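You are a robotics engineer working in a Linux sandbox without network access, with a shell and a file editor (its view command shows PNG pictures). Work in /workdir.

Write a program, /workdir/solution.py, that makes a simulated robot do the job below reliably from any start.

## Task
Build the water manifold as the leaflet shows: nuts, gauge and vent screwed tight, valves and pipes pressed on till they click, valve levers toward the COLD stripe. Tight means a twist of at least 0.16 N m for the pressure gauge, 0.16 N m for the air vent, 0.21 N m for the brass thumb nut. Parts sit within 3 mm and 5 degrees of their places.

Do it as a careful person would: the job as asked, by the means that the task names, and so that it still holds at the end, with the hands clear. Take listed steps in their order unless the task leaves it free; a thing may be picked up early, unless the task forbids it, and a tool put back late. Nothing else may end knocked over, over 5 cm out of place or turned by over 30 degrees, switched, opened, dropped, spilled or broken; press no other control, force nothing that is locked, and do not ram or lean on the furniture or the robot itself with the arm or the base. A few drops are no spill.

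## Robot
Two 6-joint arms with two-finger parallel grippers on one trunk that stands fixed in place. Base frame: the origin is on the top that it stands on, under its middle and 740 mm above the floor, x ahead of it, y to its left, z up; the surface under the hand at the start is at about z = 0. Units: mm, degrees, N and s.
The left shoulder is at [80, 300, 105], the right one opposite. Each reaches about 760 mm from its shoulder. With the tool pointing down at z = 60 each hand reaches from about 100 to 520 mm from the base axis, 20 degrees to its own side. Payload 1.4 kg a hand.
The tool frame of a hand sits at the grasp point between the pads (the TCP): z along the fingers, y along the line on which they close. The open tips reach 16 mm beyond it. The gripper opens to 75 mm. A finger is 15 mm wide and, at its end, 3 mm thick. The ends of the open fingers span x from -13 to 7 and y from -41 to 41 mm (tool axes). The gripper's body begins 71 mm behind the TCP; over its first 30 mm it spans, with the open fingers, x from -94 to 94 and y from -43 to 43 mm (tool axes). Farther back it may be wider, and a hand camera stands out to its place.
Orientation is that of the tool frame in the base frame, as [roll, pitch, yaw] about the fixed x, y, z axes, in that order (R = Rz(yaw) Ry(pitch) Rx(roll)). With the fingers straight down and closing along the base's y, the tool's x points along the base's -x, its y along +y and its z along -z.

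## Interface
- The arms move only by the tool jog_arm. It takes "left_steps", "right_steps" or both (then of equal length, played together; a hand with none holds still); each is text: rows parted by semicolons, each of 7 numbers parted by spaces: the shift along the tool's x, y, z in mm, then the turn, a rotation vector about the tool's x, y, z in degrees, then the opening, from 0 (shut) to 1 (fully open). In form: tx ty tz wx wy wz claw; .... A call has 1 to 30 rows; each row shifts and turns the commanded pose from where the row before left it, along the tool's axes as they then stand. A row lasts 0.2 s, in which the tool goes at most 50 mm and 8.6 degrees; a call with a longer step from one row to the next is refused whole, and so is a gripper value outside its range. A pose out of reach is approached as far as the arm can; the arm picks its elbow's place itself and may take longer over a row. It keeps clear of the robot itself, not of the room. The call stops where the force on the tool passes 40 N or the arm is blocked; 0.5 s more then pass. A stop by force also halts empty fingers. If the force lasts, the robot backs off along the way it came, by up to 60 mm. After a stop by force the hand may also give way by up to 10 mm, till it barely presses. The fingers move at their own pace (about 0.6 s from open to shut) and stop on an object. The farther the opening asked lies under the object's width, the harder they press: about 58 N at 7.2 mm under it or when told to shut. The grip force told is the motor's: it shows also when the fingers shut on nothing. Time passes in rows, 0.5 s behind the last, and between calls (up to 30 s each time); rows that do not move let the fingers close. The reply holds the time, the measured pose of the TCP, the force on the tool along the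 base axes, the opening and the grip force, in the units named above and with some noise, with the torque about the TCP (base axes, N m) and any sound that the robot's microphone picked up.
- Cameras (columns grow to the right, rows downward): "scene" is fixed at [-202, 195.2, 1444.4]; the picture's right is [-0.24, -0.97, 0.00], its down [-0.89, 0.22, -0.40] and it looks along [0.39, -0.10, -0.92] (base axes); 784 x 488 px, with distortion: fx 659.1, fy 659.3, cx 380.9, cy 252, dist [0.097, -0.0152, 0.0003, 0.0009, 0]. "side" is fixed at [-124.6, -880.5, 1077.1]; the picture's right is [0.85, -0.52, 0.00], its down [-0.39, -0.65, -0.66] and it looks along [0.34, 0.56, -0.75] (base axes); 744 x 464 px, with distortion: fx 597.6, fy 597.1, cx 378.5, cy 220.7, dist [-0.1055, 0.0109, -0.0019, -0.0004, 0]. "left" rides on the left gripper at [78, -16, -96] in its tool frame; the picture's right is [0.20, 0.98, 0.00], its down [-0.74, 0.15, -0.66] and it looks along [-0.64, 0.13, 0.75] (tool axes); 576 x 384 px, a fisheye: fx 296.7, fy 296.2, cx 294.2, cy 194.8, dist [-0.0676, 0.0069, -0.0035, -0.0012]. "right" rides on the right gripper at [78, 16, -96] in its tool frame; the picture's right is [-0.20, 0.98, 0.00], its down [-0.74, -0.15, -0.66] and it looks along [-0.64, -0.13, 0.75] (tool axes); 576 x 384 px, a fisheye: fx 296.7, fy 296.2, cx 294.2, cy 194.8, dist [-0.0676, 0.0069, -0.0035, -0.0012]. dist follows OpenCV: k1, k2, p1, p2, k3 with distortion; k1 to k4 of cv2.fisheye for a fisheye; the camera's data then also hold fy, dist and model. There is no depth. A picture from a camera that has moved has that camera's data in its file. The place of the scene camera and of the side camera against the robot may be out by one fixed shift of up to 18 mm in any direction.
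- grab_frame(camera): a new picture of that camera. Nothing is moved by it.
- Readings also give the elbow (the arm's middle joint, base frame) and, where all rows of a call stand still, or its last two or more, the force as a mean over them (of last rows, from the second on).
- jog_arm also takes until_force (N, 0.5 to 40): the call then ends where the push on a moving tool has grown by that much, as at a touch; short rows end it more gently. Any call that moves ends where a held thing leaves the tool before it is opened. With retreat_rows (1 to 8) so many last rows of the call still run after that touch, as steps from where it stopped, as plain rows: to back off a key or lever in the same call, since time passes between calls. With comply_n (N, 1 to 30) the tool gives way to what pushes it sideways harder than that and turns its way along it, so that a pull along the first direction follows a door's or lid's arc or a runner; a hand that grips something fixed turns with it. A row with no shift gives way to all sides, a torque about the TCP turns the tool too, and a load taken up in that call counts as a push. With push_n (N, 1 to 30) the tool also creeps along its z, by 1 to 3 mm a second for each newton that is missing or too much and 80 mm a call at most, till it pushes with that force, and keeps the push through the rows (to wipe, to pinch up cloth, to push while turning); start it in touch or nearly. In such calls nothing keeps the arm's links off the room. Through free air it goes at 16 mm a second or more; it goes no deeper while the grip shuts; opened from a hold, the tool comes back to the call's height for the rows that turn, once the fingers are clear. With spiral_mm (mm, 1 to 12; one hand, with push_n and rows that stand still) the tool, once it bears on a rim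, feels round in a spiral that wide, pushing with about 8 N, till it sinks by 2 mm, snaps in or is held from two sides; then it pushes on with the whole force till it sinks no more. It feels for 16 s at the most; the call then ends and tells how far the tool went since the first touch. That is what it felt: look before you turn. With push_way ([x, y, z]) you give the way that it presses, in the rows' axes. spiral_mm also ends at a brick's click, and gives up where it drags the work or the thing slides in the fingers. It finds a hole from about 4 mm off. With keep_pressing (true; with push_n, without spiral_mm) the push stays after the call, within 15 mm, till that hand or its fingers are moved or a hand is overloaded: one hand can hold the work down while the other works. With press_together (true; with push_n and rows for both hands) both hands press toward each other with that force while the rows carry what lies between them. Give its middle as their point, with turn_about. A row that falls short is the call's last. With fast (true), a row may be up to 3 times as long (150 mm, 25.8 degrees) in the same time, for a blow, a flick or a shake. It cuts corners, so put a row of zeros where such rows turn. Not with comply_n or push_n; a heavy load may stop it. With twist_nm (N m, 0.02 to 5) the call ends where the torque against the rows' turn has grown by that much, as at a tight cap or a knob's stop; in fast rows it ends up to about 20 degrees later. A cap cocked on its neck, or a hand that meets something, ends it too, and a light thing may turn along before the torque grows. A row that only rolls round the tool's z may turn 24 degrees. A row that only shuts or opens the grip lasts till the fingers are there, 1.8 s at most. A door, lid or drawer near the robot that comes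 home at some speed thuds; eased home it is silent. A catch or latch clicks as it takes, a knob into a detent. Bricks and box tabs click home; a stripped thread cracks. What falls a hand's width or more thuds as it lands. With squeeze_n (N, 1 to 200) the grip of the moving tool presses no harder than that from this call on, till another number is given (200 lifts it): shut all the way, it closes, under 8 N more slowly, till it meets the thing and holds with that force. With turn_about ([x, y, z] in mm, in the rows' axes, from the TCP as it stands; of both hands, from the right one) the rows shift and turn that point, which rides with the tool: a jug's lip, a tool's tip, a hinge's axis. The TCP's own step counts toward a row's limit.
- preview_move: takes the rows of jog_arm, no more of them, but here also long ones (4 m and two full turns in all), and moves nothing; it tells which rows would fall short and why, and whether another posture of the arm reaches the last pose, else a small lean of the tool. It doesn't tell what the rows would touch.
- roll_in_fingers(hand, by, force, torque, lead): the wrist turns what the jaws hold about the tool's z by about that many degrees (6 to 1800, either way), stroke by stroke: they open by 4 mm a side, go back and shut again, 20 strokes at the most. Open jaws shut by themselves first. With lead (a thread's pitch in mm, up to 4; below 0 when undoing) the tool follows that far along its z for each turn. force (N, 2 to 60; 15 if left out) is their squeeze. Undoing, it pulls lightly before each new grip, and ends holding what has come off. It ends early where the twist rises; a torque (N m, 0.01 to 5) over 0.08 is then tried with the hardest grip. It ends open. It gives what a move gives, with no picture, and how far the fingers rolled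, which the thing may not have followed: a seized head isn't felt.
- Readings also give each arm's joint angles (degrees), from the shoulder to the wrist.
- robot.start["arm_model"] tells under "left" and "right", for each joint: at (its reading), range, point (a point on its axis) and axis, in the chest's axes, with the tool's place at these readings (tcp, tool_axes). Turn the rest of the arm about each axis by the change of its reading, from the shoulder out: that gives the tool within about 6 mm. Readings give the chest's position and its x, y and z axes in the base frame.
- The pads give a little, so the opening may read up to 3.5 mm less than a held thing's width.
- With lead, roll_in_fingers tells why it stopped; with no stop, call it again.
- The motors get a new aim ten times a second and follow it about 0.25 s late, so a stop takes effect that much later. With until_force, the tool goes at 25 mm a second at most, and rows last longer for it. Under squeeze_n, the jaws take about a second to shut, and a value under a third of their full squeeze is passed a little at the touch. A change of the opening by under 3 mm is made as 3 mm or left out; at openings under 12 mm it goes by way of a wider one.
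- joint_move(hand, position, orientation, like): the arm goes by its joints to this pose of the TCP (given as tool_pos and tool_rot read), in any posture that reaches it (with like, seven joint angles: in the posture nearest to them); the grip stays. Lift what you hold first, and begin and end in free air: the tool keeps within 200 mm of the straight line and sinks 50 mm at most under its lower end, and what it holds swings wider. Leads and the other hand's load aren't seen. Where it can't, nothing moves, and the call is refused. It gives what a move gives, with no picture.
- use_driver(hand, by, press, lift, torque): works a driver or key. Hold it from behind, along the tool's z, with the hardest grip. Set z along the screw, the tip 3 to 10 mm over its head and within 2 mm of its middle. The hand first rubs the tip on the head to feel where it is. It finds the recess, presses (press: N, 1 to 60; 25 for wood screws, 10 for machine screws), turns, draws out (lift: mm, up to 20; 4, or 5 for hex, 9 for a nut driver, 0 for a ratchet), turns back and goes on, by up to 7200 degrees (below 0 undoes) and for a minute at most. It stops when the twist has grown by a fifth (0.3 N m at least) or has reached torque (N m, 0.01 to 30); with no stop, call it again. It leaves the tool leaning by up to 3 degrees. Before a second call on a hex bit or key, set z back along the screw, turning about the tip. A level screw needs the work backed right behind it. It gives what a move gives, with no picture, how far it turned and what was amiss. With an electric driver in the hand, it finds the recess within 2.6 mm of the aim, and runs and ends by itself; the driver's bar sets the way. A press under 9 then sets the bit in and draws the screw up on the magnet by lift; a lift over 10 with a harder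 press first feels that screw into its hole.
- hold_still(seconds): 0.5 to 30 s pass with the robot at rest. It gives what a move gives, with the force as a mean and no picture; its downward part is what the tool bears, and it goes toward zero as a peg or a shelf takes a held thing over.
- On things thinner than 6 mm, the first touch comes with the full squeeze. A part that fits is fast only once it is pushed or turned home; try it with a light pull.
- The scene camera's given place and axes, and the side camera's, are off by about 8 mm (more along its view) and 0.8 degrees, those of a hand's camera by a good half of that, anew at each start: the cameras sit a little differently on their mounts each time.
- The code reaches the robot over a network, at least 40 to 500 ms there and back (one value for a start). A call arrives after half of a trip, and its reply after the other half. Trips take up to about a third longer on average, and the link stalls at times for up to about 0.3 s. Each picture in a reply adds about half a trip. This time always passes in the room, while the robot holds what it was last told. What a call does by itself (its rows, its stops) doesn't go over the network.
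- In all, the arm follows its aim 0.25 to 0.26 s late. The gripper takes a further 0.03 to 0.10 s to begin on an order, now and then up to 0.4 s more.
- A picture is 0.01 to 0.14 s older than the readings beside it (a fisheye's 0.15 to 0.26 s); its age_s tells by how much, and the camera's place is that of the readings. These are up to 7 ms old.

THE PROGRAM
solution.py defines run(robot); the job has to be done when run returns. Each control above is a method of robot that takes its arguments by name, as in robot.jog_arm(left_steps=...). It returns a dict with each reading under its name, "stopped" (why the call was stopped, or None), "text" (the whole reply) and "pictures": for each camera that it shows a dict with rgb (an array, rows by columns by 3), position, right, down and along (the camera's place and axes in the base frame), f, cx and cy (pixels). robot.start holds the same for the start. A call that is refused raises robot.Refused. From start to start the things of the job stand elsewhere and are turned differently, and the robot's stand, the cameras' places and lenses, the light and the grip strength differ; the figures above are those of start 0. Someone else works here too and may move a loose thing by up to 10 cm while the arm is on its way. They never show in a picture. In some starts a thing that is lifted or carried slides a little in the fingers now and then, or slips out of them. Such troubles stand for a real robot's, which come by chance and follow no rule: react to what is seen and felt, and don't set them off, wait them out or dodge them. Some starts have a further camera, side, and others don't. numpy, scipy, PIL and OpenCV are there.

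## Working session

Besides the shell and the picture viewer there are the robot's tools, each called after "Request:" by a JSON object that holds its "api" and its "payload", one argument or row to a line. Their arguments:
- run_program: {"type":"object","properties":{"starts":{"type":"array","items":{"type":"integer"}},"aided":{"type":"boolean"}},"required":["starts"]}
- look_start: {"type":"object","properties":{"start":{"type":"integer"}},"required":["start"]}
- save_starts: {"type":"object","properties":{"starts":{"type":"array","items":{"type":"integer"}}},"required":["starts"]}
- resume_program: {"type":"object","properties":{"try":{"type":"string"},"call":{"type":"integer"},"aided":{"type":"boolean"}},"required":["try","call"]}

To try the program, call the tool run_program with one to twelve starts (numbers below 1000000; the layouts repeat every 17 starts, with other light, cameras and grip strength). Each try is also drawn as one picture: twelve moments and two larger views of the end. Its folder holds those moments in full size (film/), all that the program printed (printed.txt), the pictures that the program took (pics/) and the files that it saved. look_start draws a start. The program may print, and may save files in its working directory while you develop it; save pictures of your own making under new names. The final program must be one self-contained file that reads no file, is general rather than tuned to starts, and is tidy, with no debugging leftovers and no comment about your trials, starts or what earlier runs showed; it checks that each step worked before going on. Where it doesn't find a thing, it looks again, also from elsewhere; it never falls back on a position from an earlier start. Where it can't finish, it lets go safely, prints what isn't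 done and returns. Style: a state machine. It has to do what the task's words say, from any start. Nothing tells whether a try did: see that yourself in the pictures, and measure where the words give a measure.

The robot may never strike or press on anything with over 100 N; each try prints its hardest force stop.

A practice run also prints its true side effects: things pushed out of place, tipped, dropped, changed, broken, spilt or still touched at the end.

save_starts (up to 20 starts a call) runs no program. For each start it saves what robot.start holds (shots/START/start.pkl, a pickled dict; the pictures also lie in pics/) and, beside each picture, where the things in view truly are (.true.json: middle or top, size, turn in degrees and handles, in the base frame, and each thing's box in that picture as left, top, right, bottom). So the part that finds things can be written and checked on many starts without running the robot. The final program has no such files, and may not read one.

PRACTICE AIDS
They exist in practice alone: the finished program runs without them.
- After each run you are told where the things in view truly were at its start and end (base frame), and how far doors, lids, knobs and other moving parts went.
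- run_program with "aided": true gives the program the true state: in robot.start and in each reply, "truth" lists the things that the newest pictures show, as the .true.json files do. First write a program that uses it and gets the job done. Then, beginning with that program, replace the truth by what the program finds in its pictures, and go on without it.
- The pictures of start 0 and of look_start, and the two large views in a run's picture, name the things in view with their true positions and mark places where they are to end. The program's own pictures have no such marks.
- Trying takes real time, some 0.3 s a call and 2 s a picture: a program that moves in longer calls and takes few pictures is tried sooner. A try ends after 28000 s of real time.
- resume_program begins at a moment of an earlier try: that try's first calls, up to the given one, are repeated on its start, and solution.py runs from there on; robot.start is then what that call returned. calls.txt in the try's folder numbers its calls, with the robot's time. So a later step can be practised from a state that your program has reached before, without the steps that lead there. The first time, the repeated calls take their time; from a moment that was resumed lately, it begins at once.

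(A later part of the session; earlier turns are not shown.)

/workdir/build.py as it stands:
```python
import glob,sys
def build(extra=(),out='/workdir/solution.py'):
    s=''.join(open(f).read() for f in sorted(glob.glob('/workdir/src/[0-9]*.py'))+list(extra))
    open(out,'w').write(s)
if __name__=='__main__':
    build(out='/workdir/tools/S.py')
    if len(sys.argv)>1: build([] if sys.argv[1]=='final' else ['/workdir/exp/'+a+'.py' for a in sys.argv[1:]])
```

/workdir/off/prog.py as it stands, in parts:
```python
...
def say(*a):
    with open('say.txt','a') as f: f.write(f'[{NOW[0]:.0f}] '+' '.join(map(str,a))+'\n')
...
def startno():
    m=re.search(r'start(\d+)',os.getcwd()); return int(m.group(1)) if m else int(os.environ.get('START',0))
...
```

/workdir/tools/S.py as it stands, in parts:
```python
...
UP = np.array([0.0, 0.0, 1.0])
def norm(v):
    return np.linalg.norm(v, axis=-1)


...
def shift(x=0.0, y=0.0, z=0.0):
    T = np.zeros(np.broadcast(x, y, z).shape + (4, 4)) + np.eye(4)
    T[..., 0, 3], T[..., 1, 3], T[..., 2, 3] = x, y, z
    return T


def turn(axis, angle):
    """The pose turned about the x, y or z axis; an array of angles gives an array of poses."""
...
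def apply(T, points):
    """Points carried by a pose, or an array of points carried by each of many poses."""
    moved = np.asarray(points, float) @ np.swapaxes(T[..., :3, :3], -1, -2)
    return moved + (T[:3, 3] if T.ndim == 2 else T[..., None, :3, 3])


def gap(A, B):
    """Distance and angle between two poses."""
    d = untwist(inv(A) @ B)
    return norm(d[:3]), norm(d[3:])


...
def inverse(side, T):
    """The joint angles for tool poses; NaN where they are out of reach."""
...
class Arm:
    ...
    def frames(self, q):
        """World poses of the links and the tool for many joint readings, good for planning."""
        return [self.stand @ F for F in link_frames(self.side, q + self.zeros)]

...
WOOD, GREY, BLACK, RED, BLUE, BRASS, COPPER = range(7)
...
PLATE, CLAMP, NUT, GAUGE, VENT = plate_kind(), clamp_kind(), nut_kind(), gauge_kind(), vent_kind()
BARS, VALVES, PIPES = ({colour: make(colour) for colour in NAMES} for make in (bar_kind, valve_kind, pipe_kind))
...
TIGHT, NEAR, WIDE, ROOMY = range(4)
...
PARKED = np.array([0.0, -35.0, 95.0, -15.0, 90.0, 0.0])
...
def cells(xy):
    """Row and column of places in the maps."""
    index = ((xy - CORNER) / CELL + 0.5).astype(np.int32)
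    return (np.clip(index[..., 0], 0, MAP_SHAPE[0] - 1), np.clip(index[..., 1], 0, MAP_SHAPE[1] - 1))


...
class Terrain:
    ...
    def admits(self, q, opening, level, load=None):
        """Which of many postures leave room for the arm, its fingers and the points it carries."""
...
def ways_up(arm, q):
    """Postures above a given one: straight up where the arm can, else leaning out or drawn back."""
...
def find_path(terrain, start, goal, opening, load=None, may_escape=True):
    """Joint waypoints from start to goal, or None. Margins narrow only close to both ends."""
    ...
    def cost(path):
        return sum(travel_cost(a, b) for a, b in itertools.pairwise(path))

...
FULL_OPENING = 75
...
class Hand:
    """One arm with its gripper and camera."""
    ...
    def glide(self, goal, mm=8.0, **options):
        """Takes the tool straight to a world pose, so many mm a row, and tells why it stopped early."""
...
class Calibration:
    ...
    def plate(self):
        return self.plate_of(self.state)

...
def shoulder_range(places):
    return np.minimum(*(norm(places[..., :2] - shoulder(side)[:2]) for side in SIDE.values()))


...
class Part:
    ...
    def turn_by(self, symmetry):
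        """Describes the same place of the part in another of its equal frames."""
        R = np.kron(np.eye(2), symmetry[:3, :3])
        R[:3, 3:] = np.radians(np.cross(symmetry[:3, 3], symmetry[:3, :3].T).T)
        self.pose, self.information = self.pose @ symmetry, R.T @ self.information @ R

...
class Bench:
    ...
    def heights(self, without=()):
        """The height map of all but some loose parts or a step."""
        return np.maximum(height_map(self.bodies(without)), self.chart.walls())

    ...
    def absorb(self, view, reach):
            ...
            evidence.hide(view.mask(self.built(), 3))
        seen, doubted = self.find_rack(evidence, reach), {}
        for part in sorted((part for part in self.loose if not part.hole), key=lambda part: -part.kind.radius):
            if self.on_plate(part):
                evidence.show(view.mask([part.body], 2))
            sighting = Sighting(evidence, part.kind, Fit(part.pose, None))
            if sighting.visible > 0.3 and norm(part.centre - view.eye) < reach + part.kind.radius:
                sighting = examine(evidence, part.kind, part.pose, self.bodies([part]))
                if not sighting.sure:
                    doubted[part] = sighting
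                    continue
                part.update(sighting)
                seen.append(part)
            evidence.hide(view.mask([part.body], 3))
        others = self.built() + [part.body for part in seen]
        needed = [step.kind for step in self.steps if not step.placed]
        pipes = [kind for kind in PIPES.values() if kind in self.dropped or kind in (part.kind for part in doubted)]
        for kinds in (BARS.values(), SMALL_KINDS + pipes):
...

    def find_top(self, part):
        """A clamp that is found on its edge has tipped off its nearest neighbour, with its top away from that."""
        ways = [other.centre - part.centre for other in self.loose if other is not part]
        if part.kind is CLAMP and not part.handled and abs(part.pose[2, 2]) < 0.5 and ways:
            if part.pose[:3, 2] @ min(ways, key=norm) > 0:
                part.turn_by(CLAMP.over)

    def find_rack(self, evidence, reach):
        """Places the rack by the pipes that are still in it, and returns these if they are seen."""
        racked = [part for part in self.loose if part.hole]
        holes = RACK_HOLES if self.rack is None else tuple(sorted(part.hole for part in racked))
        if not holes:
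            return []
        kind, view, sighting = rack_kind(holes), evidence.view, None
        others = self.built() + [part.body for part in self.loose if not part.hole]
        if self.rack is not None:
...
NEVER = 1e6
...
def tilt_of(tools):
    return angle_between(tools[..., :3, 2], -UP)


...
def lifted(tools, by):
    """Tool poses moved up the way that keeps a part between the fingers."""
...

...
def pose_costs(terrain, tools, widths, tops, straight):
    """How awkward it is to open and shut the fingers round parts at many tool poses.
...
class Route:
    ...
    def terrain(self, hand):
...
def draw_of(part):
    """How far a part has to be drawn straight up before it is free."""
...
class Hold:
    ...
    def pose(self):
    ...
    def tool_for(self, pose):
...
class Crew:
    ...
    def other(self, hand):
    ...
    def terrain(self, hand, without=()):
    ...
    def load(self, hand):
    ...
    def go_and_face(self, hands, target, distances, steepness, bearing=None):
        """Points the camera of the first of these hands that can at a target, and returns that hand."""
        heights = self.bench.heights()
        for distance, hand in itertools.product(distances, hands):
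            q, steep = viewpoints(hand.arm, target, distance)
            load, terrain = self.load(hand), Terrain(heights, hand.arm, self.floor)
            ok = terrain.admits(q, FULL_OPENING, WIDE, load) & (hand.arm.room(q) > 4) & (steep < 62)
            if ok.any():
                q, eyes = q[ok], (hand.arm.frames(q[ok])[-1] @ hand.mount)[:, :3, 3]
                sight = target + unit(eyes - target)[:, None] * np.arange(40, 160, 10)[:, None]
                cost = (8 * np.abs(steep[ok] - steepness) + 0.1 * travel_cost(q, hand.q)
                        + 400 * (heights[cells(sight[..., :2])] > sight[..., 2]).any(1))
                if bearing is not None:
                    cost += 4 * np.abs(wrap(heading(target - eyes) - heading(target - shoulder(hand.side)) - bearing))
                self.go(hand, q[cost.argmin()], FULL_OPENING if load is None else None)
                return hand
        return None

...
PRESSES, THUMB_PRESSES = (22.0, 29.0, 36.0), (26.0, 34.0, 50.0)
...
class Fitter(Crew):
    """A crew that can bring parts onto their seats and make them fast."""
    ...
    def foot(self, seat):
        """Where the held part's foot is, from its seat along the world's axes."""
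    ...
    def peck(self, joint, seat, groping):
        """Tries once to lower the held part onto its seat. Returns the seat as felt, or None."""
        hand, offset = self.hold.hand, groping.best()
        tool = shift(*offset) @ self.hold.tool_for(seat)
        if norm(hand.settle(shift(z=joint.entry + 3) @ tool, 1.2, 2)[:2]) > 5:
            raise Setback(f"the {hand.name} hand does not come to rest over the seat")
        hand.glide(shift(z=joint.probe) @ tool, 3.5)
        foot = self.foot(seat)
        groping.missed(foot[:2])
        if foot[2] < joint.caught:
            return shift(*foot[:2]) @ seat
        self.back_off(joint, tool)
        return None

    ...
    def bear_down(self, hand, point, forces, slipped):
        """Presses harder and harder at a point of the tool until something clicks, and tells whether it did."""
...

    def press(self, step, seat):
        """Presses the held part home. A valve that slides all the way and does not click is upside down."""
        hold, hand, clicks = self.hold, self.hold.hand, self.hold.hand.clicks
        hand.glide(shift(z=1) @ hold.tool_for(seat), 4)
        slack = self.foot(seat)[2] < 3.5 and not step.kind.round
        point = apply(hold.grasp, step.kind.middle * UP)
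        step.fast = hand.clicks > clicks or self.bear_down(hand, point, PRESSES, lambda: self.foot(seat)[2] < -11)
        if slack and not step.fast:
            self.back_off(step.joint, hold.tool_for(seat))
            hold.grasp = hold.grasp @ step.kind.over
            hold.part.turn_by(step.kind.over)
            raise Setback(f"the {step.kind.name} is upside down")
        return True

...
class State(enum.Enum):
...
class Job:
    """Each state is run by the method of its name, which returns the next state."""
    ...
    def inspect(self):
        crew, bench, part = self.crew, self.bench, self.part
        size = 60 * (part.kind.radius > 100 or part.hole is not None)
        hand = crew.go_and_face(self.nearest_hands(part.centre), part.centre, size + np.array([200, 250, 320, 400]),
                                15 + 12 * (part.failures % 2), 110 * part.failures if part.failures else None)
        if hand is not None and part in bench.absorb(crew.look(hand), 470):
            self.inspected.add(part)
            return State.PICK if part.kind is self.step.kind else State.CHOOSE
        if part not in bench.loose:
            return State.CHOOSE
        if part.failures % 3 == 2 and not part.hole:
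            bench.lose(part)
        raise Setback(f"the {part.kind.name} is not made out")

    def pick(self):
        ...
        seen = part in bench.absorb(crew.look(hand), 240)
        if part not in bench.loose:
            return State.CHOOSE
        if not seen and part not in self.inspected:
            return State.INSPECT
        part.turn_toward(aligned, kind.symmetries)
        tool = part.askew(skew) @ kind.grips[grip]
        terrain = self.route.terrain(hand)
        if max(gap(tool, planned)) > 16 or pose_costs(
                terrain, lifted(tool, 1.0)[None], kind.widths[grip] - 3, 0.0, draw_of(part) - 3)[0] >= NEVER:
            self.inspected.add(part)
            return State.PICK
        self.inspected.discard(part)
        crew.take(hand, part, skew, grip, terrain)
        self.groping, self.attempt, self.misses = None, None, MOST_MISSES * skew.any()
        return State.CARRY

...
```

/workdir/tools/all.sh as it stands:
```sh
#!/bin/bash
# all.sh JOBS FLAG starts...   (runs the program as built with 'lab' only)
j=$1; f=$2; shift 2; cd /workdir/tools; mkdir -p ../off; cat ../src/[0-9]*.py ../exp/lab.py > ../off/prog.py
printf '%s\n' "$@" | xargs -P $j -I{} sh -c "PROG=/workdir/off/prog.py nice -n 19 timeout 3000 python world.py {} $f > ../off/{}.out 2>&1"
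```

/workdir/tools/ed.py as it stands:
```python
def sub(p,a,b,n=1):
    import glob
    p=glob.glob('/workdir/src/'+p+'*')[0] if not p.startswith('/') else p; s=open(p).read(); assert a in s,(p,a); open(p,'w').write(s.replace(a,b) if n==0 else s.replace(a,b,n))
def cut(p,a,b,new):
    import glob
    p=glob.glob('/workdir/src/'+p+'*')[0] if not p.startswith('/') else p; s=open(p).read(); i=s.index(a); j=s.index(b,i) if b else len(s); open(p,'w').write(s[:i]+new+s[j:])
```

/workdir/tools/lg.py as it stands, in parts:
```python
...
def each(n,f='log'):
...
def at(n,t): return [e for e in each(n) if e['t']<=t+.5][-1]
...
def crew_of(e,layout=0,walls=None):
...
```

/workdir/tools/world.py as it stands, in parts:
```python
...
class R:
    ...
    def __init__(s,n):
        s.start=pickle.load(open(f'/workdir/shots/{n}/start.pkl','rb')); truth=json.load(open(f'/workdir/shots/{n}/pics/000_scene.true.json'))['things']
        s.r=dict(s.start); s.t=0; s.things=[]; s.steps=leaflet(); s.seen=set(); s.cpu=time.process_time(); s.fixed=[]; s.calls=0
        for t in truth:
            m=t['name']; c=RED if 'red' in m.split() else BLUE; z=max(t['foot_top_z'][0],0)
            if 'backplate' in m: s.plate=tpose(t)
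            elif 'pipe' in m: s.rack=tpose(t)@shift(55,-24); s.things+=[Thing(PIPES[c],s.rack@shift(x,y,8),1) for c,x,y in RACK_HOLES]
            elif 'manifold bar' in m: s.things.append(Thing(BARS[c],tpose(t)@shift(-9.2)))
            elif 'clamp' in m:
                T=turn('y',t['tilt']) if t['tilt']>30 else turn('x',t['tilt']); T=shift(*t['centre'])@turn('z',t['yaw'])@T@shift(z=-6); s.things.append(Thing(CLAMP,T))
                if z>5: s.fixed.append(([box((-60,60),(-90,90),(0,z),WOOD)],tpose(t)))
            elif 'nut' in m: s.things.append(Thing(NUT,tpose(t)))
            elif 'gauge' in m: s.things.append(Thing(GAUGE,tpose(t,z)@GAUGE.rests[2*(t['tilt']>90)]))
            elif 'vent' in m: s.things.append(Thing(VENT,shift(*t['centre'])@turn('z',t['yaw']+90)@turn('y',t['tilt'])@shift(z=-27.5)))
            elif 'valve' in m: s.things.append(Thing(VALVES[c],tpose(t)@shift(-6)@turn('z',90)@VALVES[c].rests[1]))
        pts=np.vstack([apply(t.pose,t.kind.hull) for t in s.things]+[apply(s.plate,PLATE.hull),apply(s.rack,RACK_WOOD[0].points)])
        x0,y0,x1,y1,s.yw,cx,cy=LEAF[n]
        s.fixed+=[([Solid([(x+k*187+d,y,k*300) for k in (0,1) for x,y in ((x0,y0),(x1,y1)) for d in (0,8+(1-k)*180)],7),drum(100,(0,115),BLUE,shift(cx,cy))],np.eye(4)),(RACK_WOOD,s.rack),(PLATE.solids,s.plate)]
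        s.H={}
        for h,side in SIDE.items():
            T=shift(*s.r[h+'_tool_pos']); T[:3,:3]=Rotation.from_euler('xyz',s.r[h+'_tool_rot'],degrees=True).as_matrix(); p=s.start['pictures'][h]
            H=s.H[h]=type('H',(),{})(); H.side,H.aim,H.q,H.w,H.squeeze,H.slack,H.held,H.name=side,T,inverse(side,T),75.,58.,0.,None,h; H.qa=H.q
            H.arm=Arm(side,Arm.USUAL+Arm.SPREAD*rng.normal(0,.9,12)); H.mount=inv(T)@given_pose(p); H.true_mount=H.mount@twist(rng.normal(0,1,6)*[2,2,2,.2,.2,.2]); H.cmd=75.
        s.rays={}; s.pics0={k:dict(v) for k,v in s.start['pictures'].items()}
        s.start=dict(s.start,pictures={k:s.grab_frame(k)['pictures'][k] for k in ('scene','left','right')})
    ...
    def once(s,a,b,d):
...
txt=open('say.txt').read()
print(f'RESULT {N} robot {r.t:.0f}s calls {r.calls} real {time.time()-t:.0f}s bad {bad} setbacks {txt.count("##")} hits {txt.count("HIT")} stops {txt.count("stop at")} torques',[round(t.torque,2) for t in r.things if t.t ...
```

View /workdir/v/a.png

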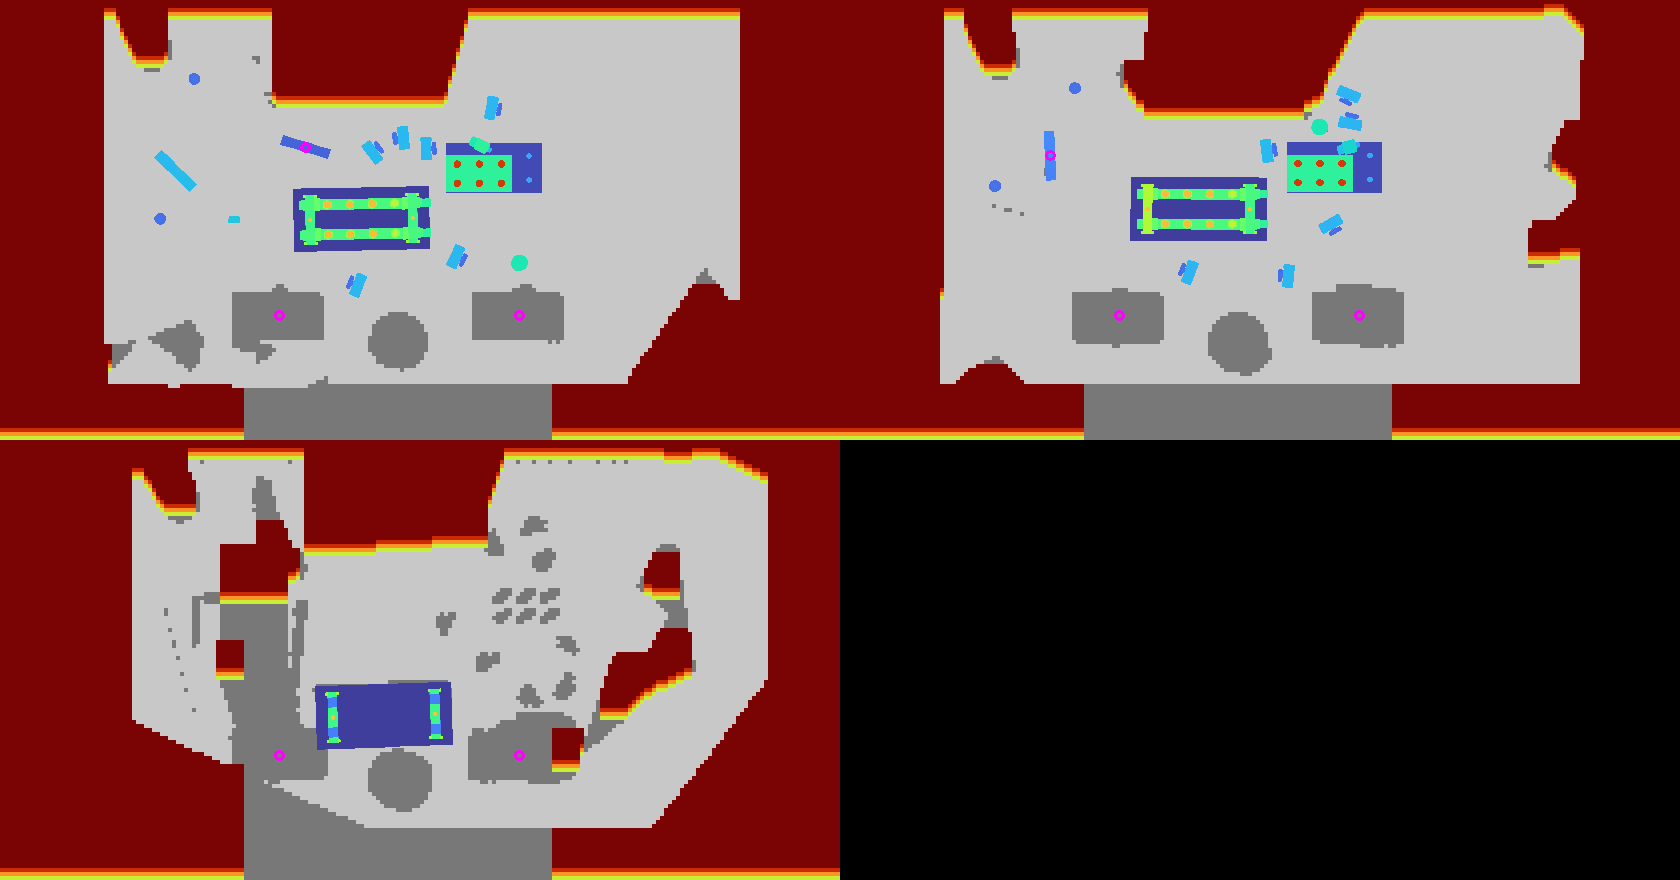

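```bash
cd /workdir/tools; cat > /tmp/e.py <<'EOF'
import sys; sys.path.insert(0,'/workdir/tools')
from ed import *
cut('12',"        if max(gap(tool, planned)) > 16 or pose_costs(","            self.inspected.add(part)\n            return State.PICK\n        self.inspected.discard","""        cramped = pose_costs(terrain, lifted(tool, np.arange(3.0)), kind.widths[grip] - np.array([0, 2, 3]), 0.0,
                             draw_of(part) - 3).min() >= NEVER
        if cramped or max(gap(tool, planned)) > 16:
""")
cut('08',"    def find_top(self, part):","    def find_rack",'''    def find_top(self, part):
        """Settles which side is the top of a clamp, nut or pipe, which look the same either way up.

        A clamp that is found on its edge has tipped off its nearest neighbour, with its top away from that.
        """
        top, ways = part.pose[:3, 2], [other.centre - part.centre for other in self.loose if other is not part]
        tipped = part.kind is CLAMP and not part.handled and abs(top[2]) < 0.5 and ways
        if part.kind in (CLAMP, NUT, *PIPES.values()) and (top @ min(ways, key=norm) > 0 if tipped else top[2] < -0.5):
            part.turn_by(part.kind.over)

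''')
sub('08',"                if not sighting.sure:\n","                if not sighting.sure or part.kind is CLAMP and norm(sighting.centre - part.centre) > 7:\n")
EOF
python /tmp/e.py; cd ..; python build.py lab; cd tools; python - <<'EOF'
from lg import *
e=at(8,30); C=crew_of(e,0); C.floor=130.; h=C.hands[0]; T=C.terrain(h); print([ (x['n'],x['t']//1,x['q'].round().tolist()) for x in each(8)][:8])
tr=list(each(8,'trace')); print([(round(x['t']),x['q'].round().tolist()) for x in tr][-4:])
q=tr[-1]['q']
for l in range(4): print(l,T.admits(np.array([q,PARKED,*ways_up(h.arm,q)]),75,l).astype(int))
print(h.arm.frames(q)[-1][:3,3],find_path(T,q,PARKED,75))
EOF
tail -5 /workdir/off/8/say.txt
```

```text
[(1, 19.0, [-1.0, -21.0, 130.0, 84.0, 41.0, 74.0]), (2, 21.0, [-1.0, -21.0, 130.0, 84.0, 41.0, 74.0]), (3, 23.0, [-1.0, -21.0, 130.0, 84.0, 41.0, 74.0]), (4, 25.0, [-1.0, -21.0, 130.0, 84.0, 41.0, 74.0]), (5, 27.0, [-1.0, -21.0, 130.0, 84.0, 41.0, 74.0]), (6, 29.0, [-1.0, -21.0, 130.0, 84.0, 41.0, 74.0]), (7, 31.0, [-1.0, -21.0, 130.0, 84.0, 41.0, 74.0]), (8, 33.0, [-1.0, -21.0, 130.0, 84.0, 41.0, 74.0])]
[(72, [-1.0, -21.0, 130.0, 84.0, 41.0, 74.0]), (74, [-1.0, -21.0, 130.0, 84.0, 41.0, 74.0]), (76, [-1.0, -21.0, 130.0, 84.0, 41.0, 74.0]), (83, [-0.0, -35.0, 95.0, -15.0, 90.0, -0.0])]
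0 [1 1 1 1 1 1 1 1 1 1 1 0 1 0]
1 [1 1 1 1 1 1 1 1 1 1 1 0 1 0]
2 [1 1 1 1 1 1 1 1 1 1 1 0 1 0]
3 [1 1 1 1 1 1 1 1 1 1 1 0 1 0]
[313.01 300.6  633.82] [array([ -0.  , -35.04,  94.98, -15.03,  90.  ,  -0.  ]), array([ -0.  , -35.04,  94.98, -15.03,  90.  ,  -0.  ]), array([  0., -35.,  95., -15.,  90.,   0.]), array([  0., -35.,  95., -15.,  90.,   0.])]
[72] RECOVER  
[72] CALIBRATE  
[76]   ## Setback the left arm has no free way 
[76] FINISH  
[83] END cpu 20 MB 190 pics 29
```

```bash
cd /workdir/tools; python - <<'EOF'
from lg import *
import S
e=at(8,30); C=crew_of(e,0); C.floor=130.; h=C.hands[0]; T=C.terrain(h)
def go(hand,q,o=None):
    p=find_path(T,hand.q,q,75); print(q.round(),h.arm.frames(q)[-1][:3,3].round(),p is not None)
    if p is None:
        print([T.admits(np.array(ways_up(h.arm,q)),75,l).astype(int) for l in (0,2)])
        for u in ways_up(h.arm,q): print('   ',u.round(),T.admits(np.linspace(q,u,12),75,2).astype(int))
C.go=go
for b in np.arange(-90,151,60): C.go_and_face([h],C.bench.plate[:3,3],(260,340,450),25,b)
EOF
```

```text
[ -1. -21. 130.  84.  41.  74.] [196. 150. 186.] True
[ -1. -21. 130.  84.  41.  74.] [196. 150. 186.] True
[106. -26. 115.  80. 111.  49.] [ 44. 133. 161.] False
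[array([1, 0, 1, 0, 1, 1, 0, 0, 0, 0, 0]), array([1, 0, 1, 0, 1, 1, 0, 0, 0, 0, 0])]
    [106. -26. 115.  80. 111.  49.] [1 1 1 1 1 1 1 1 1 1 1 1]
    [106. -24. 108.  85. 111.  49.] [1 1 0 0 0 0 0 0 0 0 0 0]
    [108. -31. 107.  84. 114.  51.] [1 1 1 1 1 1 1 1 1 1 1 1]
    [110. -34. 101.  85. 117.  53.] [1 1 1 1 1 1 1 1 1 1 1 0]
    [116. -37.  95.  85. 123.  56.] [1 1 1 1 1 1 1 1 1 1 1 1]
    [106. -34. 115.  80. 111.  49.] [1 1 1 1 1 1 1 1 1 1 1 1]
    [106. -44. 115.  80. 111.  49.] [1 1 1 1 1 1 0 0 0 0 0 0]
    [106. -58. 115.  80. 111.  49.] [1 1 1 1 0 0 0 0 0 0 0 0]
    [106. -74. 115.  80. 111.  49.] [1 1 1 0 0 0 0 0 0 0 0 0]
    [106. -58. 135.  80. 111.  49.] [1 1 1 0 0 0 0 0 0 0 0 0]
    [106. -85. 150.  80. 111.  49.] [1 1 0 0 0 0 0 0 0 0 0 0]
[106. -26. 115.  80. 111.  49.] [ 44. 133. 161.] False
[array([1, 0, 1, 0, 1, 1, 0, 0, 0, 0, 0]), array([1, 0, 1, 0, 1, 1, 0, 0, 0, 0, 0])]
    [106. -26. 115.  80. 111.  49.] [1 1 1 1 1 1 1 1 1 1 1 1]
    [106. -24. 108.  85. 111.  49.] [1 1 0 0 0 0 0 0 0 0 0 0]
    [108. -31. 107.  84. 114.  51.] [1 1 1 1 1 1 1 1 1 1 1 1]
    [110. -34. 101.  85. 117.  53.] [1 1 1 1 1 1 1 1 1 1 1 0]
    [116. -37.  95.  85. 123.  56.] [1 1 1 1 1 1 1 1 1 1 1 1]
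    [106. -34. 115.  80. 111.  49.] [1 1 1 1 1 1 1 1 1 1 1 1]
    [106. -44. 115.  80. 111.  49.] [1 1 1 1 1 1 0 0 0 0 0 0]
    [106. -58. 115.  80. 111.  49.] [1 1 1 1 0 0 0 0 0 0 0 0]
    [106. -74. 115.  80. 111.  49.] [1 1 1 0 0 0 0 0 0 0 0 0]
    [106. -58. 135.  80. 111.  49.] [1 1 1 0 0 0 0 0 0 0 0 0]
    [106. -85. 150.  80. 111.  49.] [1 1 0 0 0 0 0 0 0 0 0 0]
[ -1. -21. 130.  84.  41.  74.] [196. 150. 186.] True
```

```bash
cd /workdir/tools; cat > /tmp/e.py <<'EOF'
import sys; sys.path.insert(0,'/workdir/tools')
from ed import *
sub('10',"""                        + 400 * (heights[cells(sight[..., :2])] > sight[..., 2]).any(1))
""","""                        + 400 * (heights[cells(sight[..., :2])] > sight[..., 2]).any(1)
                        + 120 * ~terrain.admits(q, FULL_OPENING, ROOMY, load))
""")
sub('10',"""                self.go(hand, q[cost.argmin()], FULL_OPENING if load is None else None)
                return hand
""","""                for posture in q[np.argsort(cost)][:12:4]:
                    if find_path(terrain, hand.q, posture, FULL_OPENING, load) is not None:
                        self.go(hand, posture, FULL_OPENING if load is None else None)
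                        return hand
""")
EOF
python /tmp/e.py; cd ..; python build.py lab; cd tools; sed -i "s/\[round(t.torque,2) for t in r.things if t.torque\]/[round(float(t.torque),2) for t in r.things if t.torque]/; s/bad {bad} setbacks/bad {bad[:3]}{len(bad)} setbacks/" world.py; nohup ./all.sh 2 n 8 6 1 9 10 12 > /dev/null 2>&1 &
sleep 520; tail -qn1 /workdir/off/{8,6,1,9,10,12}.out | cut -c1-200
```

```text
RESULT 8 robot 1759s calls 593 real 157s bad []0 setbacks 0 hits 0 stops 16 torques [0.38, 0.38, 0.34, 0.33]
RESULT 6 robot 1629s calls 555 real 151s bad []0 setbacks 0 hits 1 stops 12 torques [0.4, 0.41, 0.42, 0.32]
RESULT 1 robot 1672s calls 573 real 141s bad []0 setbacks 0 hits 0 stops 14 torques [0.36, 0.38, 0.32, 0.29]
RESULT 9 robot 1701s calls 579 real 139s bad ['clamp:0.0']1 setbacks 0 hits 11 stops 14 torques [0.41, 0.41, 0.31, 0.3]
RESULT 10 robot 1860s calls 629 real 153s bad []0 setbacks 3 hits 4 stops 15 torques [0.4, 0.36, 0.34, 0.38]
RESULT 12 robot 828s calls 217 real 90s bad ['nut:loose', 'gauge:loose', 'vent:loose']15 setbacks 0 hits 3 stops 0 torques [0.37]
```

```bash
cd /workdir/off; for n in 6 9 10 12; do echo "== $n"; grep -h "HIT\|##" $n/say.txt | cut -c1-130; done; tail -22 12/say.txt | cut -c1-420; sed -n '/:clamp/,/:nut/p' 9/say.txt | grep -v "feel\|seat \[" | cut -c1-150 | head -50
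```

```text
== 6
[767]    WORLD HIT load fixed1 1.9 ['take', 'set_opening', 'jog_arm']
== 9
[77]    WORLD HIT J4 blocked 0.1 ['search', 'go_exploring', 'go']
[178]    WORLD HIT load fixed0 1.9 ['take', 'set_opening', 'jog_arm']
[223]    WORLD HIT fingers clamp 3.1 ['withdraw', 'set_opening', 'jog_arm']
[784]    WORLD HIT load fixed0 1.6 ['set_down', 'settle', 'jog_arm']
[786]    WORLD HIT fingers fixed0 2.2 ['set_down', 'glide', 'jog_arm']
[802]    WORLD HIT fingers fixed0 4.7 ['take', 'glide', 'jog_arm']
[803]    WORLD HIT load fixed0 7.7 ['take', 'set_opening', 'jog_arm']
[1074]    WORLD HIT body fixed0 2.8 ['take', 'glide', 'jog_arm']
[1091]    WORLD HIT body fixed0 2.5 ['set_down', 'glide', 'jog_arm']
[1460]    WORLD HIT load fixed0 1.8 ['set_down', 'settle', 'jog_arm']
[1478]    WORLD HIT load fixed0 7.7 ['take', 'set_opening', 'jog_arm']
== 10
[1712]   ## Setback the left arm would meet the robot 
[1725]   ## Setback the left arm would meet the robot 
[1736]    WORLD HIT load red valve 2.0 ['peck', 'glide', 'jog_arm']
[1740]    WORLD HIT fingers red valve 3.1 ['bear_down', 'exert', 'jog_arm']
[1740]    WORLD HIT fingers red valve 3.0 ['bear_down', 'exert', 'jog_arm']
[1741]    WORLD HIT load red valve 5.8 ['bear_down', 'exert', 'jog_arm']
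[1748]   ## Setback the red pipe is not on its seat 
== 12
[292]    WORLD HIT load fixed0 4.3 ['take', 'set_opening', 'jog_arm']
[292]    WORLD HIT load nut 3.8 ['take', 'set_opening', 'jog_arm']
[319]    WORLD HIT fingers fixed0 1.8 ['take', 'glide', 'jog_arm']
[746] SEARCH right lacking ['nut'] -> CHOOSE
[750] SEARCH right lacking ['nut'] -> CHOOSE
[758] SEARCH left lacking ['nut'] -> CHOOSE
[762] SEARCH left lacking ['nut'] -> CHOOSE
[766] SEARCH left lacking ['nut'] -> CHOOSE
[776] SEARCH right lacking ['nut'] -> CHOOSE
[780] SEARCH right lacking ['nut'] -> CHOOSE
[784] SEARCH right lacking ['nut'] -> CHOOSE
[786] SEARCH right lacking ['nut'] -> CHOOSE
[790] SEARCH right lacking ['nut'] -> CHOOSE
[795] SEARCH right lacking ['nut'] -> CHOOSE
[804] SEARCH left lacking ['nut'] -> CHOOSE
[807] SEARCH left lacking ['nut'] -> CHOOSE
[807] SEARCH left lacking ['nut'] -> INSPECT
[807]    stock red valve [178, -11, 11] 0.82, vent [518, -197, 15] 0.79, gauge [492, -89, 18] 0.83, blue valve [158, -314, 11] 0.72, blue valve [201, -385, 11] 0.71, blue valve [448, -554, 11] 0.76, red valve [318, -333, 11] 0.82, red valve [602, -276, 11] 0.65, gauge [587, -200, 20] 0.19 | rack True
[807] INSPECT 5:nut ([587.3, -200.2, 20.0], 0.19)
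[820] SEARCH right lacking ['nut'] -> CHOOSE
[823] SEARCH right lacking ['nut'] -> CHOOSE
[823] SEARCH right lacking ['nut'] -> FINISH
[823]    stock red valve [178, -11, 11] 0.82, vent [519, -199, 15] 0.94, gauge [490, -90, 17] 0.83, blue valve [157, -316, 11] 0.72, blue valve [201, -385, 11] 0.71, blue valve [448, -554, 11] 0.76, red valve [320, -335, 11] 0.82, red valve [603, -278, 11] 0.90 | rack True
[823] FINISH 5:nut 
[828] END cpu 91 MB 228 pics 114
[168] PICK 3:clamp ([295.4, 496.6, 22.2], 0.94)
[168]    route left grip 4  tilt 0 finish 0 onward 0
[178]    WORLD HIT load fixed0 1.9 ['take', 'set_opening', 'jog_arm']
[181]    #25 took q0.99 [295.3, 496.2, 22.0] width 20.9 F [0.0, 0.0, 0.0]
[181] CARRY 3:clamp 
[181] ENTER 3:clamp 
[188]    WORLD in clamp 0.4
[190]    peck [0.1, -0.1, 11.0] tilt 0 F [0.0, 0.0, 0.0]
[192]    laid True [-0.5, 1.7, -2.0]
[196] CHECK 3:clamp 
[196]    placed? fit 0.98 n85 share 0.84 vis 1.00 [-0.0, 0.1, -0.0, -0.1, 0.0, -0.0] turned 0 fast True
[196] PICK 2:clamp ([474.8, 529.6, 11.0], 0.7)
[196]    route left grip 48  tilt 15 finish 999 onward 82
[210]    #29 took q0.99 [475.3, 529.2, 11.2] width 10.7 F [0.0, 0.0, 0.0]
[210] CARRY 2:clamp 
[210]    stop at [280.0, -150.0, 8.0]
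[223]    WORLD HIT fingers clamp 3.1 ['withdraw', 'set_opening', 'jog_arm']
[226] INSPECT 2:clamp ([280.1, -147.1, 5.8], 0.0)
[236] PICK 2:clamp ([283.3, -158.3, 6.4], 0.99)
[236]    route right grip 5  tilt 10 finish 1 onward 1
[248]    #33 took q0.99 [283.0, -158.0, 6.4] width 20.9 F [0.0, 0.0, 0.0]
[248] CARRY 2:clamp 
[248] ENTER 2:clamp 
[254]    WORLD in clamp 1.0
[256]    peck [-0.0, -0.2, 10.4] tilt 10 F [0.0, 0.0, 0.0]
[257]    laid True [-0.8, -1.5, -2.0]
[261] CHECK 2:clamp 
[261]    placed? fit 0.98 n78 share 0.79 vis 1.00 [0.0, -0.0, 0.0, 0.0, 0.0, -0.0] turned 0 fast True
[261] PICK 5:nut ([392.8, 417.6, 6.9], 0.76)
```

```bash
cd /workdir/off; awk '{t=substr($1,2)+0} t>1690 && t<1790' 10/say.txt | cut -c1-170; python - <<'EOF'
import json
for n in (12,10): print([(t['name'],t['centre'],t['yaw'],t['tilt'],t['foot_top_z']) for t in json.load(open(f'/workdir/shots/{n}/pics/000_scene.true.json'))['things'] if 'clamp' in t['name'] or 'nut' in t['name'] or 'plate' in t['name']])
EOF
```

```text
[1701]    #145 took q0.74 [437.7, -157.2, 48.1] width 14.7 F [0.0, 0.0, 0.0]
[1701] CARRY 16:red pipe 
[1701]    #146 feel 0.97 [1.1, -0.1, 0.5] [0.1, -0.3, -0.0]
[1701] ENTER 16:red pipe 
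[1706]    #147 feel 0.96 [0.1, -0.1, -0.1] [0.1, -0.3, 0.2]
[1706]    #147 seat [('assembly', 0.94, 850), ('red valve', 0.93, 65)] [0.1, -0.4, 0.2, -0.1, 0.2, 0.3]
[1709]    WORLD in red pipe 0.3
[1711]    peck [0.1, 0.2, 8.3] tilt 40 F [0.0, 0.0, 0.0]
[1712]   ## Setback the left arm would meet the robot 
[1712] RECOVER 16:red pipe 
[1713] CARRY 16:red pipe 
[1713]    #148 feel 0.93 [0.3, -0.1, -0.3] [0.0, -0.3, 0.3]
[1713] ENTER 16:red pipe 
[1718]    #149 feel 0.94 [-0.0, 0.1, -0.0] [-0.1, -0.2, -0.1]
[1718]    #149 seat [('assembly', 0.93, 806), ('red valve', 0.95, 64)] [0.2, 0.1, 0.1, 0.1, 0.1, 0.4]
[1721]    WORLD in red pipe 0.5
[1723]    peck [-0.4, 0.2, 7.8] tilt 39 F [0.0, 0.0, 0.0]
[1725]   ## Setback the left arm would meet the robot 
[1725] RECOVER 16:red pipe 
[1726] CARRY 16:red pipe 
[1726]    #150 feel 0.97 [-0.1, 0.0, 0.1] [-0.0, -0.0, 0.1]
[1726] ENTER 16:red pipe 
[1733]    #151 feel 0.95 [0.2, -0.1, -0.2] [0.0, -0.2, -0.0]
[1733]    #151 seat [('assembly', 0.94, 860), ('red valve', 0.97, 56)] [0.2, -0.3, 0.1, -0.2, 0.2, -0.0]
[1736]    WORLD HIT load red valve 2.0 ['peck', 'glide', 'jog_arm']
[1738]    peck [5.7, -1.0, 10.9] tilt 40 F [0.0, 0.0, 0.0]
[1740]    WORLD HIT fingers red valve 3.1 ['bear_down', 'exert', 'jog_arm']
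[1740]    WORLD HIT fingers red valve 3.0 ['bear_down', 'exert', 'jog_arm']
[1741]    exert 22 tool [187.4, 229.4, 91.3] F [0.0, 0.0, 0.0]
[1741]    WORLD HIT load red valve 5.8 ['bear_down', 'exert', 'jog_arm']
[1743]    exert 0 tool [234.8, 203.7, 127.4] F [0.0, 0.0, 0.0]
[1743]    pressed False [-5.2, 0.7, -8.2]
[1744]    WORLD FELL red pipe 75
[1748] CHECK 16:red pipe 
[1748]    #152 seat [('assembly', 0.94, 942), ('red valve', 0.95, 64)] [0.4, -0.1, -0.0, -0.1, 0.2, 0.1]
[1748]    placed? fit 0.01 n84 share -0.44 vis 1.00 [-0.2, 0.0, 0.0, -0.0, -0.0, 0.0] turned 0 fast False
[1748]   ## Setback the red pipe is not on its seat 
[1748] RECOVER 16:red pipe 
[1752] SEARCH left lacking [] -> CHOOSE
[1752]    stock red pipe [167, 186, 40] 0.88 | rack True
[1752] PICK 15:red pipe ([166.8, 186.5, 40.0], 0.88)
[1752]    route left grip 7  tilt 10 finish 2 onward 2
[1764]    #154 took q0.88 [167.4, 187.0, 39.9] width 14.6 F [0.0, 0.0, 0.0]
[1764] CARRY 15:red pipe 
[1764]    #155 feel 0.93 [0.5, -0.0, -0.1] [0.1, -0.3, -0.0]
[1764] ENTER 15:red pipe 
[1767]    #156 feel 0.95 [0.3, 0.0, -0.2] [-0.1, -0.3, -0.2]
[1767]    #156 seat [('assembly', 0.91, 885), ('red valve', 0.94, 68)] [0.3, 0.7, -0.5, -0.1, 0.1, 0.2]
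[1770]    WORLD in red pipe 0.5
[1772]    peck [0.0, 0.1, 8.2] tilt 10 F [0.0, 0.0, 0.0]
[1775]    ! ['press', 'bear_down', 'exert'] heard: snap
[1775]    exert 22 tool [252.0, 153.8, 132.1] F [0.0, 0.0, 18.9]
[1776]    exert 0 tool [252.0, 153.8, 132.1] F [0.0, 0.0, 0.0]
[1776]    pressed True [-1.5, 1.3, -1.8]
[1780] CHECK 15:red pipe 
[1780]    #157 seat [('assembly', 0.87, 1083), ('red valve', 0.77, 80)] [0.3, 0.6, -0.5, -0.0, 0.1, 0.1]
[1780]    placed? fit 0.96 n35 share 0.86 vis 1.00 [0.0, -0.1, -0.1, -0.0, -0.0, 0.2] turned 0 fast True
[1780] PICK 14:red pipe ([439.3, -100.3, 48.4], 0.56)
[1780]    route right grip 8  tilt 20 finish 5 onward 5
[('manifold backplate', [327.0, 31.0, 34.0], -88.0, 0, [0.0, 67.0]), ('clamp bar', [212.0, 417.0, 6.0], 22.0, 0, [0.0, 12.0]), ('clamp bar', [531.0, 446.0, 20.0], 105.0, 0, [14.0, 26.0]), ('brass thumb nut', [430.0, 404.0, 7.0], -91.0, 0, [0.0, 14.0]), ('brass thumb nut', [538.0, 452.0, 7.0], -101.0, 0, [0.0, 14.0])]
[('manifold backplate', [278.0, 193.0, 34.0], 111.0, 0, [0.0, 67.0]), ('clamp bar', [500.0, 625.0, 6.0], 91.0, 0, [0.0, 12.0]), ('clamp bar', [208.0, 704.0, 15.0], -103.0, 88, [0.0, 31.0]), ('brass thumb nut', [236.0, 730.0, 7.0], 124.0, 0, [0.0, 14.0]), ('brass thumb nut', [476.0, 365.0, 7.0], -15.0, 0, [0.0, 14.0])]
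```

```bash
cd /workdir/tools; python - <<'EOF'
from lg import *
for x in each(10,'trace'):
    if 1704<x['t']<1742: print(round(x['t']),x['by'][-3:],x['q'].round(1),(inverse(1,x['aim'])-x['q']).round(1),x['tool'][:3,3].round(1),x['text'])
EOF
```

```text
1706 ['go_above', 'go', 'follow'] [ 39.  -44.3 123.7  60.5 107.   25.6] [-0.3 -0.4  0.4  0.3  0.3  0.3] [225.3 208.3 184.3] []
1709 ['enter', 'peck', 'settle'] [ 40.1 -41.3 127.4  57.7 109.1  28.1] [ 0.2  0.6  0.5 -0.4  0.3  0.4] [231.8 205.2 159.8] []
1711 ['enter', 'peck', 'glide'] [ 40.1 -42.4 131.4  54.7 109.1  28.2] [ 0.2 -0.5  0.5 -0.5  0.3  0.3] [231.9 205.4 144. ] []
1712 ['enter', 'press', 'glide'] [ 40.1 -42.8 133.2  53.4 109.1  28.2] [ 0.2 -0.4  0.5 -0.5  0.3  0.3] [231.9 205.5 136.9] []
1713 ['recover'] [ 40.1 -42.8 133.3  53.3 109.1  28.1] [ 0.2 -0.4  0.4 -0.4  0.3  0.4] [231.9 205.4 136.6] []
1718 ['go_above', 'go', 'follow'] [ 14.3 -42.  122.6  62.2  64.8 -30.6] [-0.1 -0.4  0.4 -0.4 -0.4 -0.4] [228.3 206.3 186.6] []
1721 ['enter', 'peck', 'settle'] [ 15.7 -39.3 126.4  59.6  66.7 -28.2] [ 0.2  0.5  0.5 -0.4  0.3  0.3] [232.3 206.2 159.6] []
1723 ['enter', 'peck', 'glide'] [ 15.7 -40.4 130.5  56.5  66.8 -28.2] [ 0.2 -0.4  0.4 -0.4  0.2  0.3] [232.4 206.5 143.5] []
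1725 ['enter', 'press', 'glide'] [ 15.7 -40.7 132.2  55.2  66.8 -28.3] [ 0.2 -0.5  0.5 -0.4  0.3  0.4] [232.3 206.4 136.6] []
1726 ['recover'] [ 15.6 -40.8 132.3  55.1  66.7 -28.3] [ 0.3 -0.4  0.4 -0.4  0.4  0.4] [232.2 206.2 136.6] []
1733 ['go_above', 'go', 'follow'] [ 44.1 -38.4 120.3  66.7 117.   45.2] [ 0.1 -0.4 -0.6  0.3  0.3  0.3] [226.8 208.5 183.5] []
1736 ['enter', 'peck', 'settle'] [ 44.8 -35.5 124.1  63.3 118.8  46.8] [ 0.2  0.6  0.5 -0.4  0.4  0.4] [234.  204.5 159.8] []
1738 ['enter', 'peck', 'glide'] [ 44.9 -36.7 128.1  59.4 119.5  46.9] [ 0.2 -0.1  0.5  0.3 -0.4  0.3] [237.2 204.2 146.5] []
1740 ['enter', 'press', 'glide'] [ 44.  -36.  129.7  57.8 118.4  45.9] [-0.3  0.6  0.5 -0.4 -0.3 -0.4] [237.8 203.1 136.8] []
1741 ['press', 'bear_down', 'exert'] [ 44.  -33.2 134.9  67.1 112.5  45.9] [-0.3  0.4  0.5  0.4 -0.4 -0.5] [187.4 229.4  91.3] []
```

```bash
cd /workdir/tools; cat > /tmp/e.py <<'EOF'
import sys; sys.path.insert(0,'/workdir/tools')
from ed import *
sub('11',"        if foot[2] < joint.caught:\n","        if foot[2] < joint.caught and norm(foot[:2] - offset) < joint.play + 4:\n")
cut('11',"    def press(self, step, seat):","        if slack and not step.fast:",'''    def press(self, step, seat):
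        """Presses the held part home, or leaves that to the fingertips if the hand leans too much for it.

        A valve that slides all the way and does not click is upside down.
        """
        hold, hand, clicks = self.hold, self.hold.hand, self.hold.hand.clicks
        hand.glide(shift(z=1) @ hold.tool_for(seat), 4)
        step.fast, slack = hand.clicks > clicks, self.foot(seat)[2] < 3.5 and not step.kind.round
        if step.fast or tilt_of(hand.tool) > 26:
            return True
        point = apply(hold.grasp, step.kind.middle * UP)
        step.fast = self.bear_down(hand, point, PRESSES, lambda: self.foot(seat)[2] < -11)
''')
sub('/workdir/tools/world.py',"if z>5: s.fixed","if z>5 and not any('nut' in u['name'] and norm(np.subtract(u['centre'],t['centre']))<45 for u in truth): s.fixed")
EOF
python /tmp/e.py; cat > ../exp/b2.py <<'EOF'

print=say
MOST_ROBOT_SECONDS=960.0
def run(robot):
    n=startno()%17; job=Job(robot); S_=job.bench.steps; A=n in (1,6,5,8,12)
    for k in ([4,*range(8,20)] if A else [2,3,4,5,6,7]): S_[k].done=True
    if not A:
        parts=job.bench.parts
        def hardest(kind):
            ps=parts(kind)
            if kind in VALVES.values() and sys._getframe(1).f_code.co_name=='choose' and ps:
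                return [min(ps,key=lambda p:(p.failures>5,-abs(shoulder_range(p.centre)-370)*(p.quality>.4)))]
            return ps
        job.bench.parts=hardest
    sweep=Hand.sweep; test=[]
    def probing(s,tools,push=0.0,**k):
        if test and 'twist_nm' in k:
            t=test[0]
            if len(test)>1: test.pop(0)
            k=dict(twist_nm=t) if t else {}
            r=sweep(s,tools,push,**k); return 'twist' if len(test)==1 else None
        return sweep(s,tools,push,**k)
    Hand.sweep=probing
    down=Fitter.screw_down
    def screw_down(s,step):
        down(s,step)
        if step.fast and (n,S_.index(step)) in ((1,6),(1,7),(6,6),(6,7),(8,7),(8,5),(12,6),(12,7)):
            say('   STRIP TEST'); test[:]=[.12,.3,.4,.55,0,0,0]; step.fast=False; t=step.turned; step.turned=360*(step.joint.turns+1.1)
            try: down(s,step)
            finally: test[:]=[]; step.fast=True; step.turned=t
    Fitter.screw_down=screw_down
    enter=Job.enter; once=[]
    def skewed(s):
        if s.step.kind in VALVES.values() and n in (4,10,16,7) and s.step not in once and len(once)<2:
            once.append(s.step); a=(7,-5)[len(once)-1]; say('   FORCED YAW',a); s.crew.hold.grasp=s.crew.hold.grasp
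            true=s.step.seat; s.step.solids; sight=s.crew.sight_seat; s.crew.sight_seat=lambda v,st: sight(v,st)@turn('z',a)
            try: return enter(s)
            finally: del s.crew.sight_seat
        return enter(s)
    Job.enter=skewed
    pick=Job.pick; flipped=[]
    def flipping(s):
        if n in (16,10) and s.step.kind is VALVES[BLUE] and not flipped:
            flipped.append(1); say('   FORCED FLIP'); s.part.turn_by(s.part.kind.over); s.part.handled=True
        return pick(s)
    Job.pick=flipping
    job.run()
import sys
EOF
cd ..; python build.py lab b2; cd tools; (timeout 550 python world.py 12 | tail -3 & timeout 550 python world.py 16 | tail -3; wait); grep -A26 "STRIP" ../off/12/say.txt | cut -c1-140 | head -24; grep "FORCED\|ALIGN\|##\|placed?" ../off/16/say.txt | cut -c1-150
```

```text
[598]    STRIP TEST
[598]    strokes right tilt 0 span 205.0
[600]    #60 seat [('assembly', 0.86, 1164), ('blue bar', 0.83, 398)] [-0.1, 0.1, 0.1, -0.1, 0.1, 0.0]
[606]    ! ['screw_down', 'probing', 'sweep'] the twist
[606]    stroke lag 55.1 off [0.7, 0.4, -0.0] w 38.5 turned 1620 M -0.02 {'twist_nm': 0.12} the twist
[610]    ! ['screw_down', 'probing', 'sweep'] the twist
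[610]    stroke lag 55.3 off [0.8, 0.8, 0.2] w 38.4 turned 1621 M -0.02 {'twist_nm': 0.3} the twist
[615]    ! ['screw_down', 'probing', 'sweep'] the twist
[615]    stroke lag 53.3 off [0.9, 0.1, -0.5] w 38.4 turned 1622 M -0.02 {'twist_nm': 0.4} the twist
[619]    ! ['screw_down', 'probing', 'sweep'] the twist
[619]    stroke lag 49.8 off [1.0, 0.1, -0.3] w 38.3 turned 1624 M -0.02 {'twist_nm': 0.55} the twist
[629]    stroke lag 2.8 off [-0.3, 0.9, -0.1] w 38.4 turned 1631 M -0.02 {} 
[639]    stroke lag 3.0 off [0.1, 0.9, -0.0] w 38.3 turned 1684 M -0.02 {} 
[649]    stroke lag 3.1 off [0.3, 1.0, 0.1] w 38.5 turned 1737 M -0.02 {} 
[659]    stroke lag 3.0 off [0.2, 0.7, 0.4] w 38.2 turned 1790 M -0.02 {} 
[663] CHECK 7:gauge 
[663]    #61 seat [('assembly', 0.85, 1160), ('blue bar', 0.8, 317)] [0.1, 0.3, 0.3, -0.1, 0.1, -0.0]
[663]    placed? fit 0.86 n135 share 0.90 vis 1.00 [-0.0, -0.1, -0.1, -0.1, -0.1, 1.9] turned 1161 fast True
[663] PICK 6:vent ([520.5, -197.9, 15.0], 0.75)
[663]    route right grip 54  tilt 14 finish 999 onward 45
[677]    #62 took q0.97 [520.5, -198.4, 14.8] width 53.4 F [0.0, 0.0, 0.0]
[677] CARRY 6:vent 
[677]    #63 feel 0.96 [-0.2, -0.2, -0.1] [-0.1, -0.1, 0.1]
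[677]    stop at [264.0, -264.2, 15.0]
[117]    placed? fit 0.96 n348 share 0.49 vis 0.70 [0.0, -0.0, 0.0, 0.0, -0.0, 0.0] turned 0 fast True
[183]    placed? fit 0.96 n351 share 0.53 vis 0.70 [0.0, -0.1, -0.1, -0.1, 0.0, 0.0] turned 0 fast True
[264]    FORCED YAW 7
[281]    placed? fit 0.93 n105 share 0.94 vis 1.00 [0.1, -0.1, -0.1, -0.0, -0.1, 6.8] turned 0 fast True
[281] ALIGN 8:red valve 
[297]    placed? fit 0.95 n109 share 0.90 vis 1.00 [0.0, -0.1, 0.1, 0.1, -0.0, 0.4] turned 0 fast True
[397]    FORCED YAW -5
[414]    placed? fit 0.95 n115 share 0.90 vis 1.00 [-0.1, -0.1, 0.1, -0.0, 0.1, -4.5] turned 0 fast True
[414] ALIGN 9:red valve 
[429]    placed? fit 0.93 n114 share 0.92 vis 1.00 [-0.1, -0.1, 0.1, -0.0, 0.1, -0.3] turned 0 fast True
[489]    placed? fit 0.93 n120 share 0.91 vis 1.00 [0.1, -0.0, 0.0, 0.0, -0.0, -0.1] turned 0 fast True
[489]    FORCED FLIP
[562]   ## Setback the blue valve is upside down 
[681]    placed? fit 0.95 n96 share 0.92 vis 1.00 [0.1, -0.3, 0.1, -0.2, 0.0, 0.1] turned 0 fast True
[778]    placed? fit 0.95 n106 share 0.91 vis 1.00 [0.0, -0.1, 0.0, -0.1, -0.0, -0.0] turned 0 fast True
[868]    placed? fit 0.96 n100 share 0.91 vis 1.00 [-0.0, -0.0, -0.1, -0.1, -0.1, -0.1] turned 0 fast True
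[896]    placed? fit 0.97 n74 share 0.83 vis 1.00 [-0.1, 0.1, 1.9, -0.0, -0.1, -0.3] turned 0 fast False
[918]    placed? fit 0.97 n36 share 0.84 vis 1.00 [0.2, -0.1, -0.1, -0.0, -0.1, 0.1] turned 0 fast True
[955]    placed? fit 0.96 n61 share 0.86 vis 1.00 [0.2, 0.0, 0.2, 0.1, -0.1, -0.1] turned 0 fast True
```

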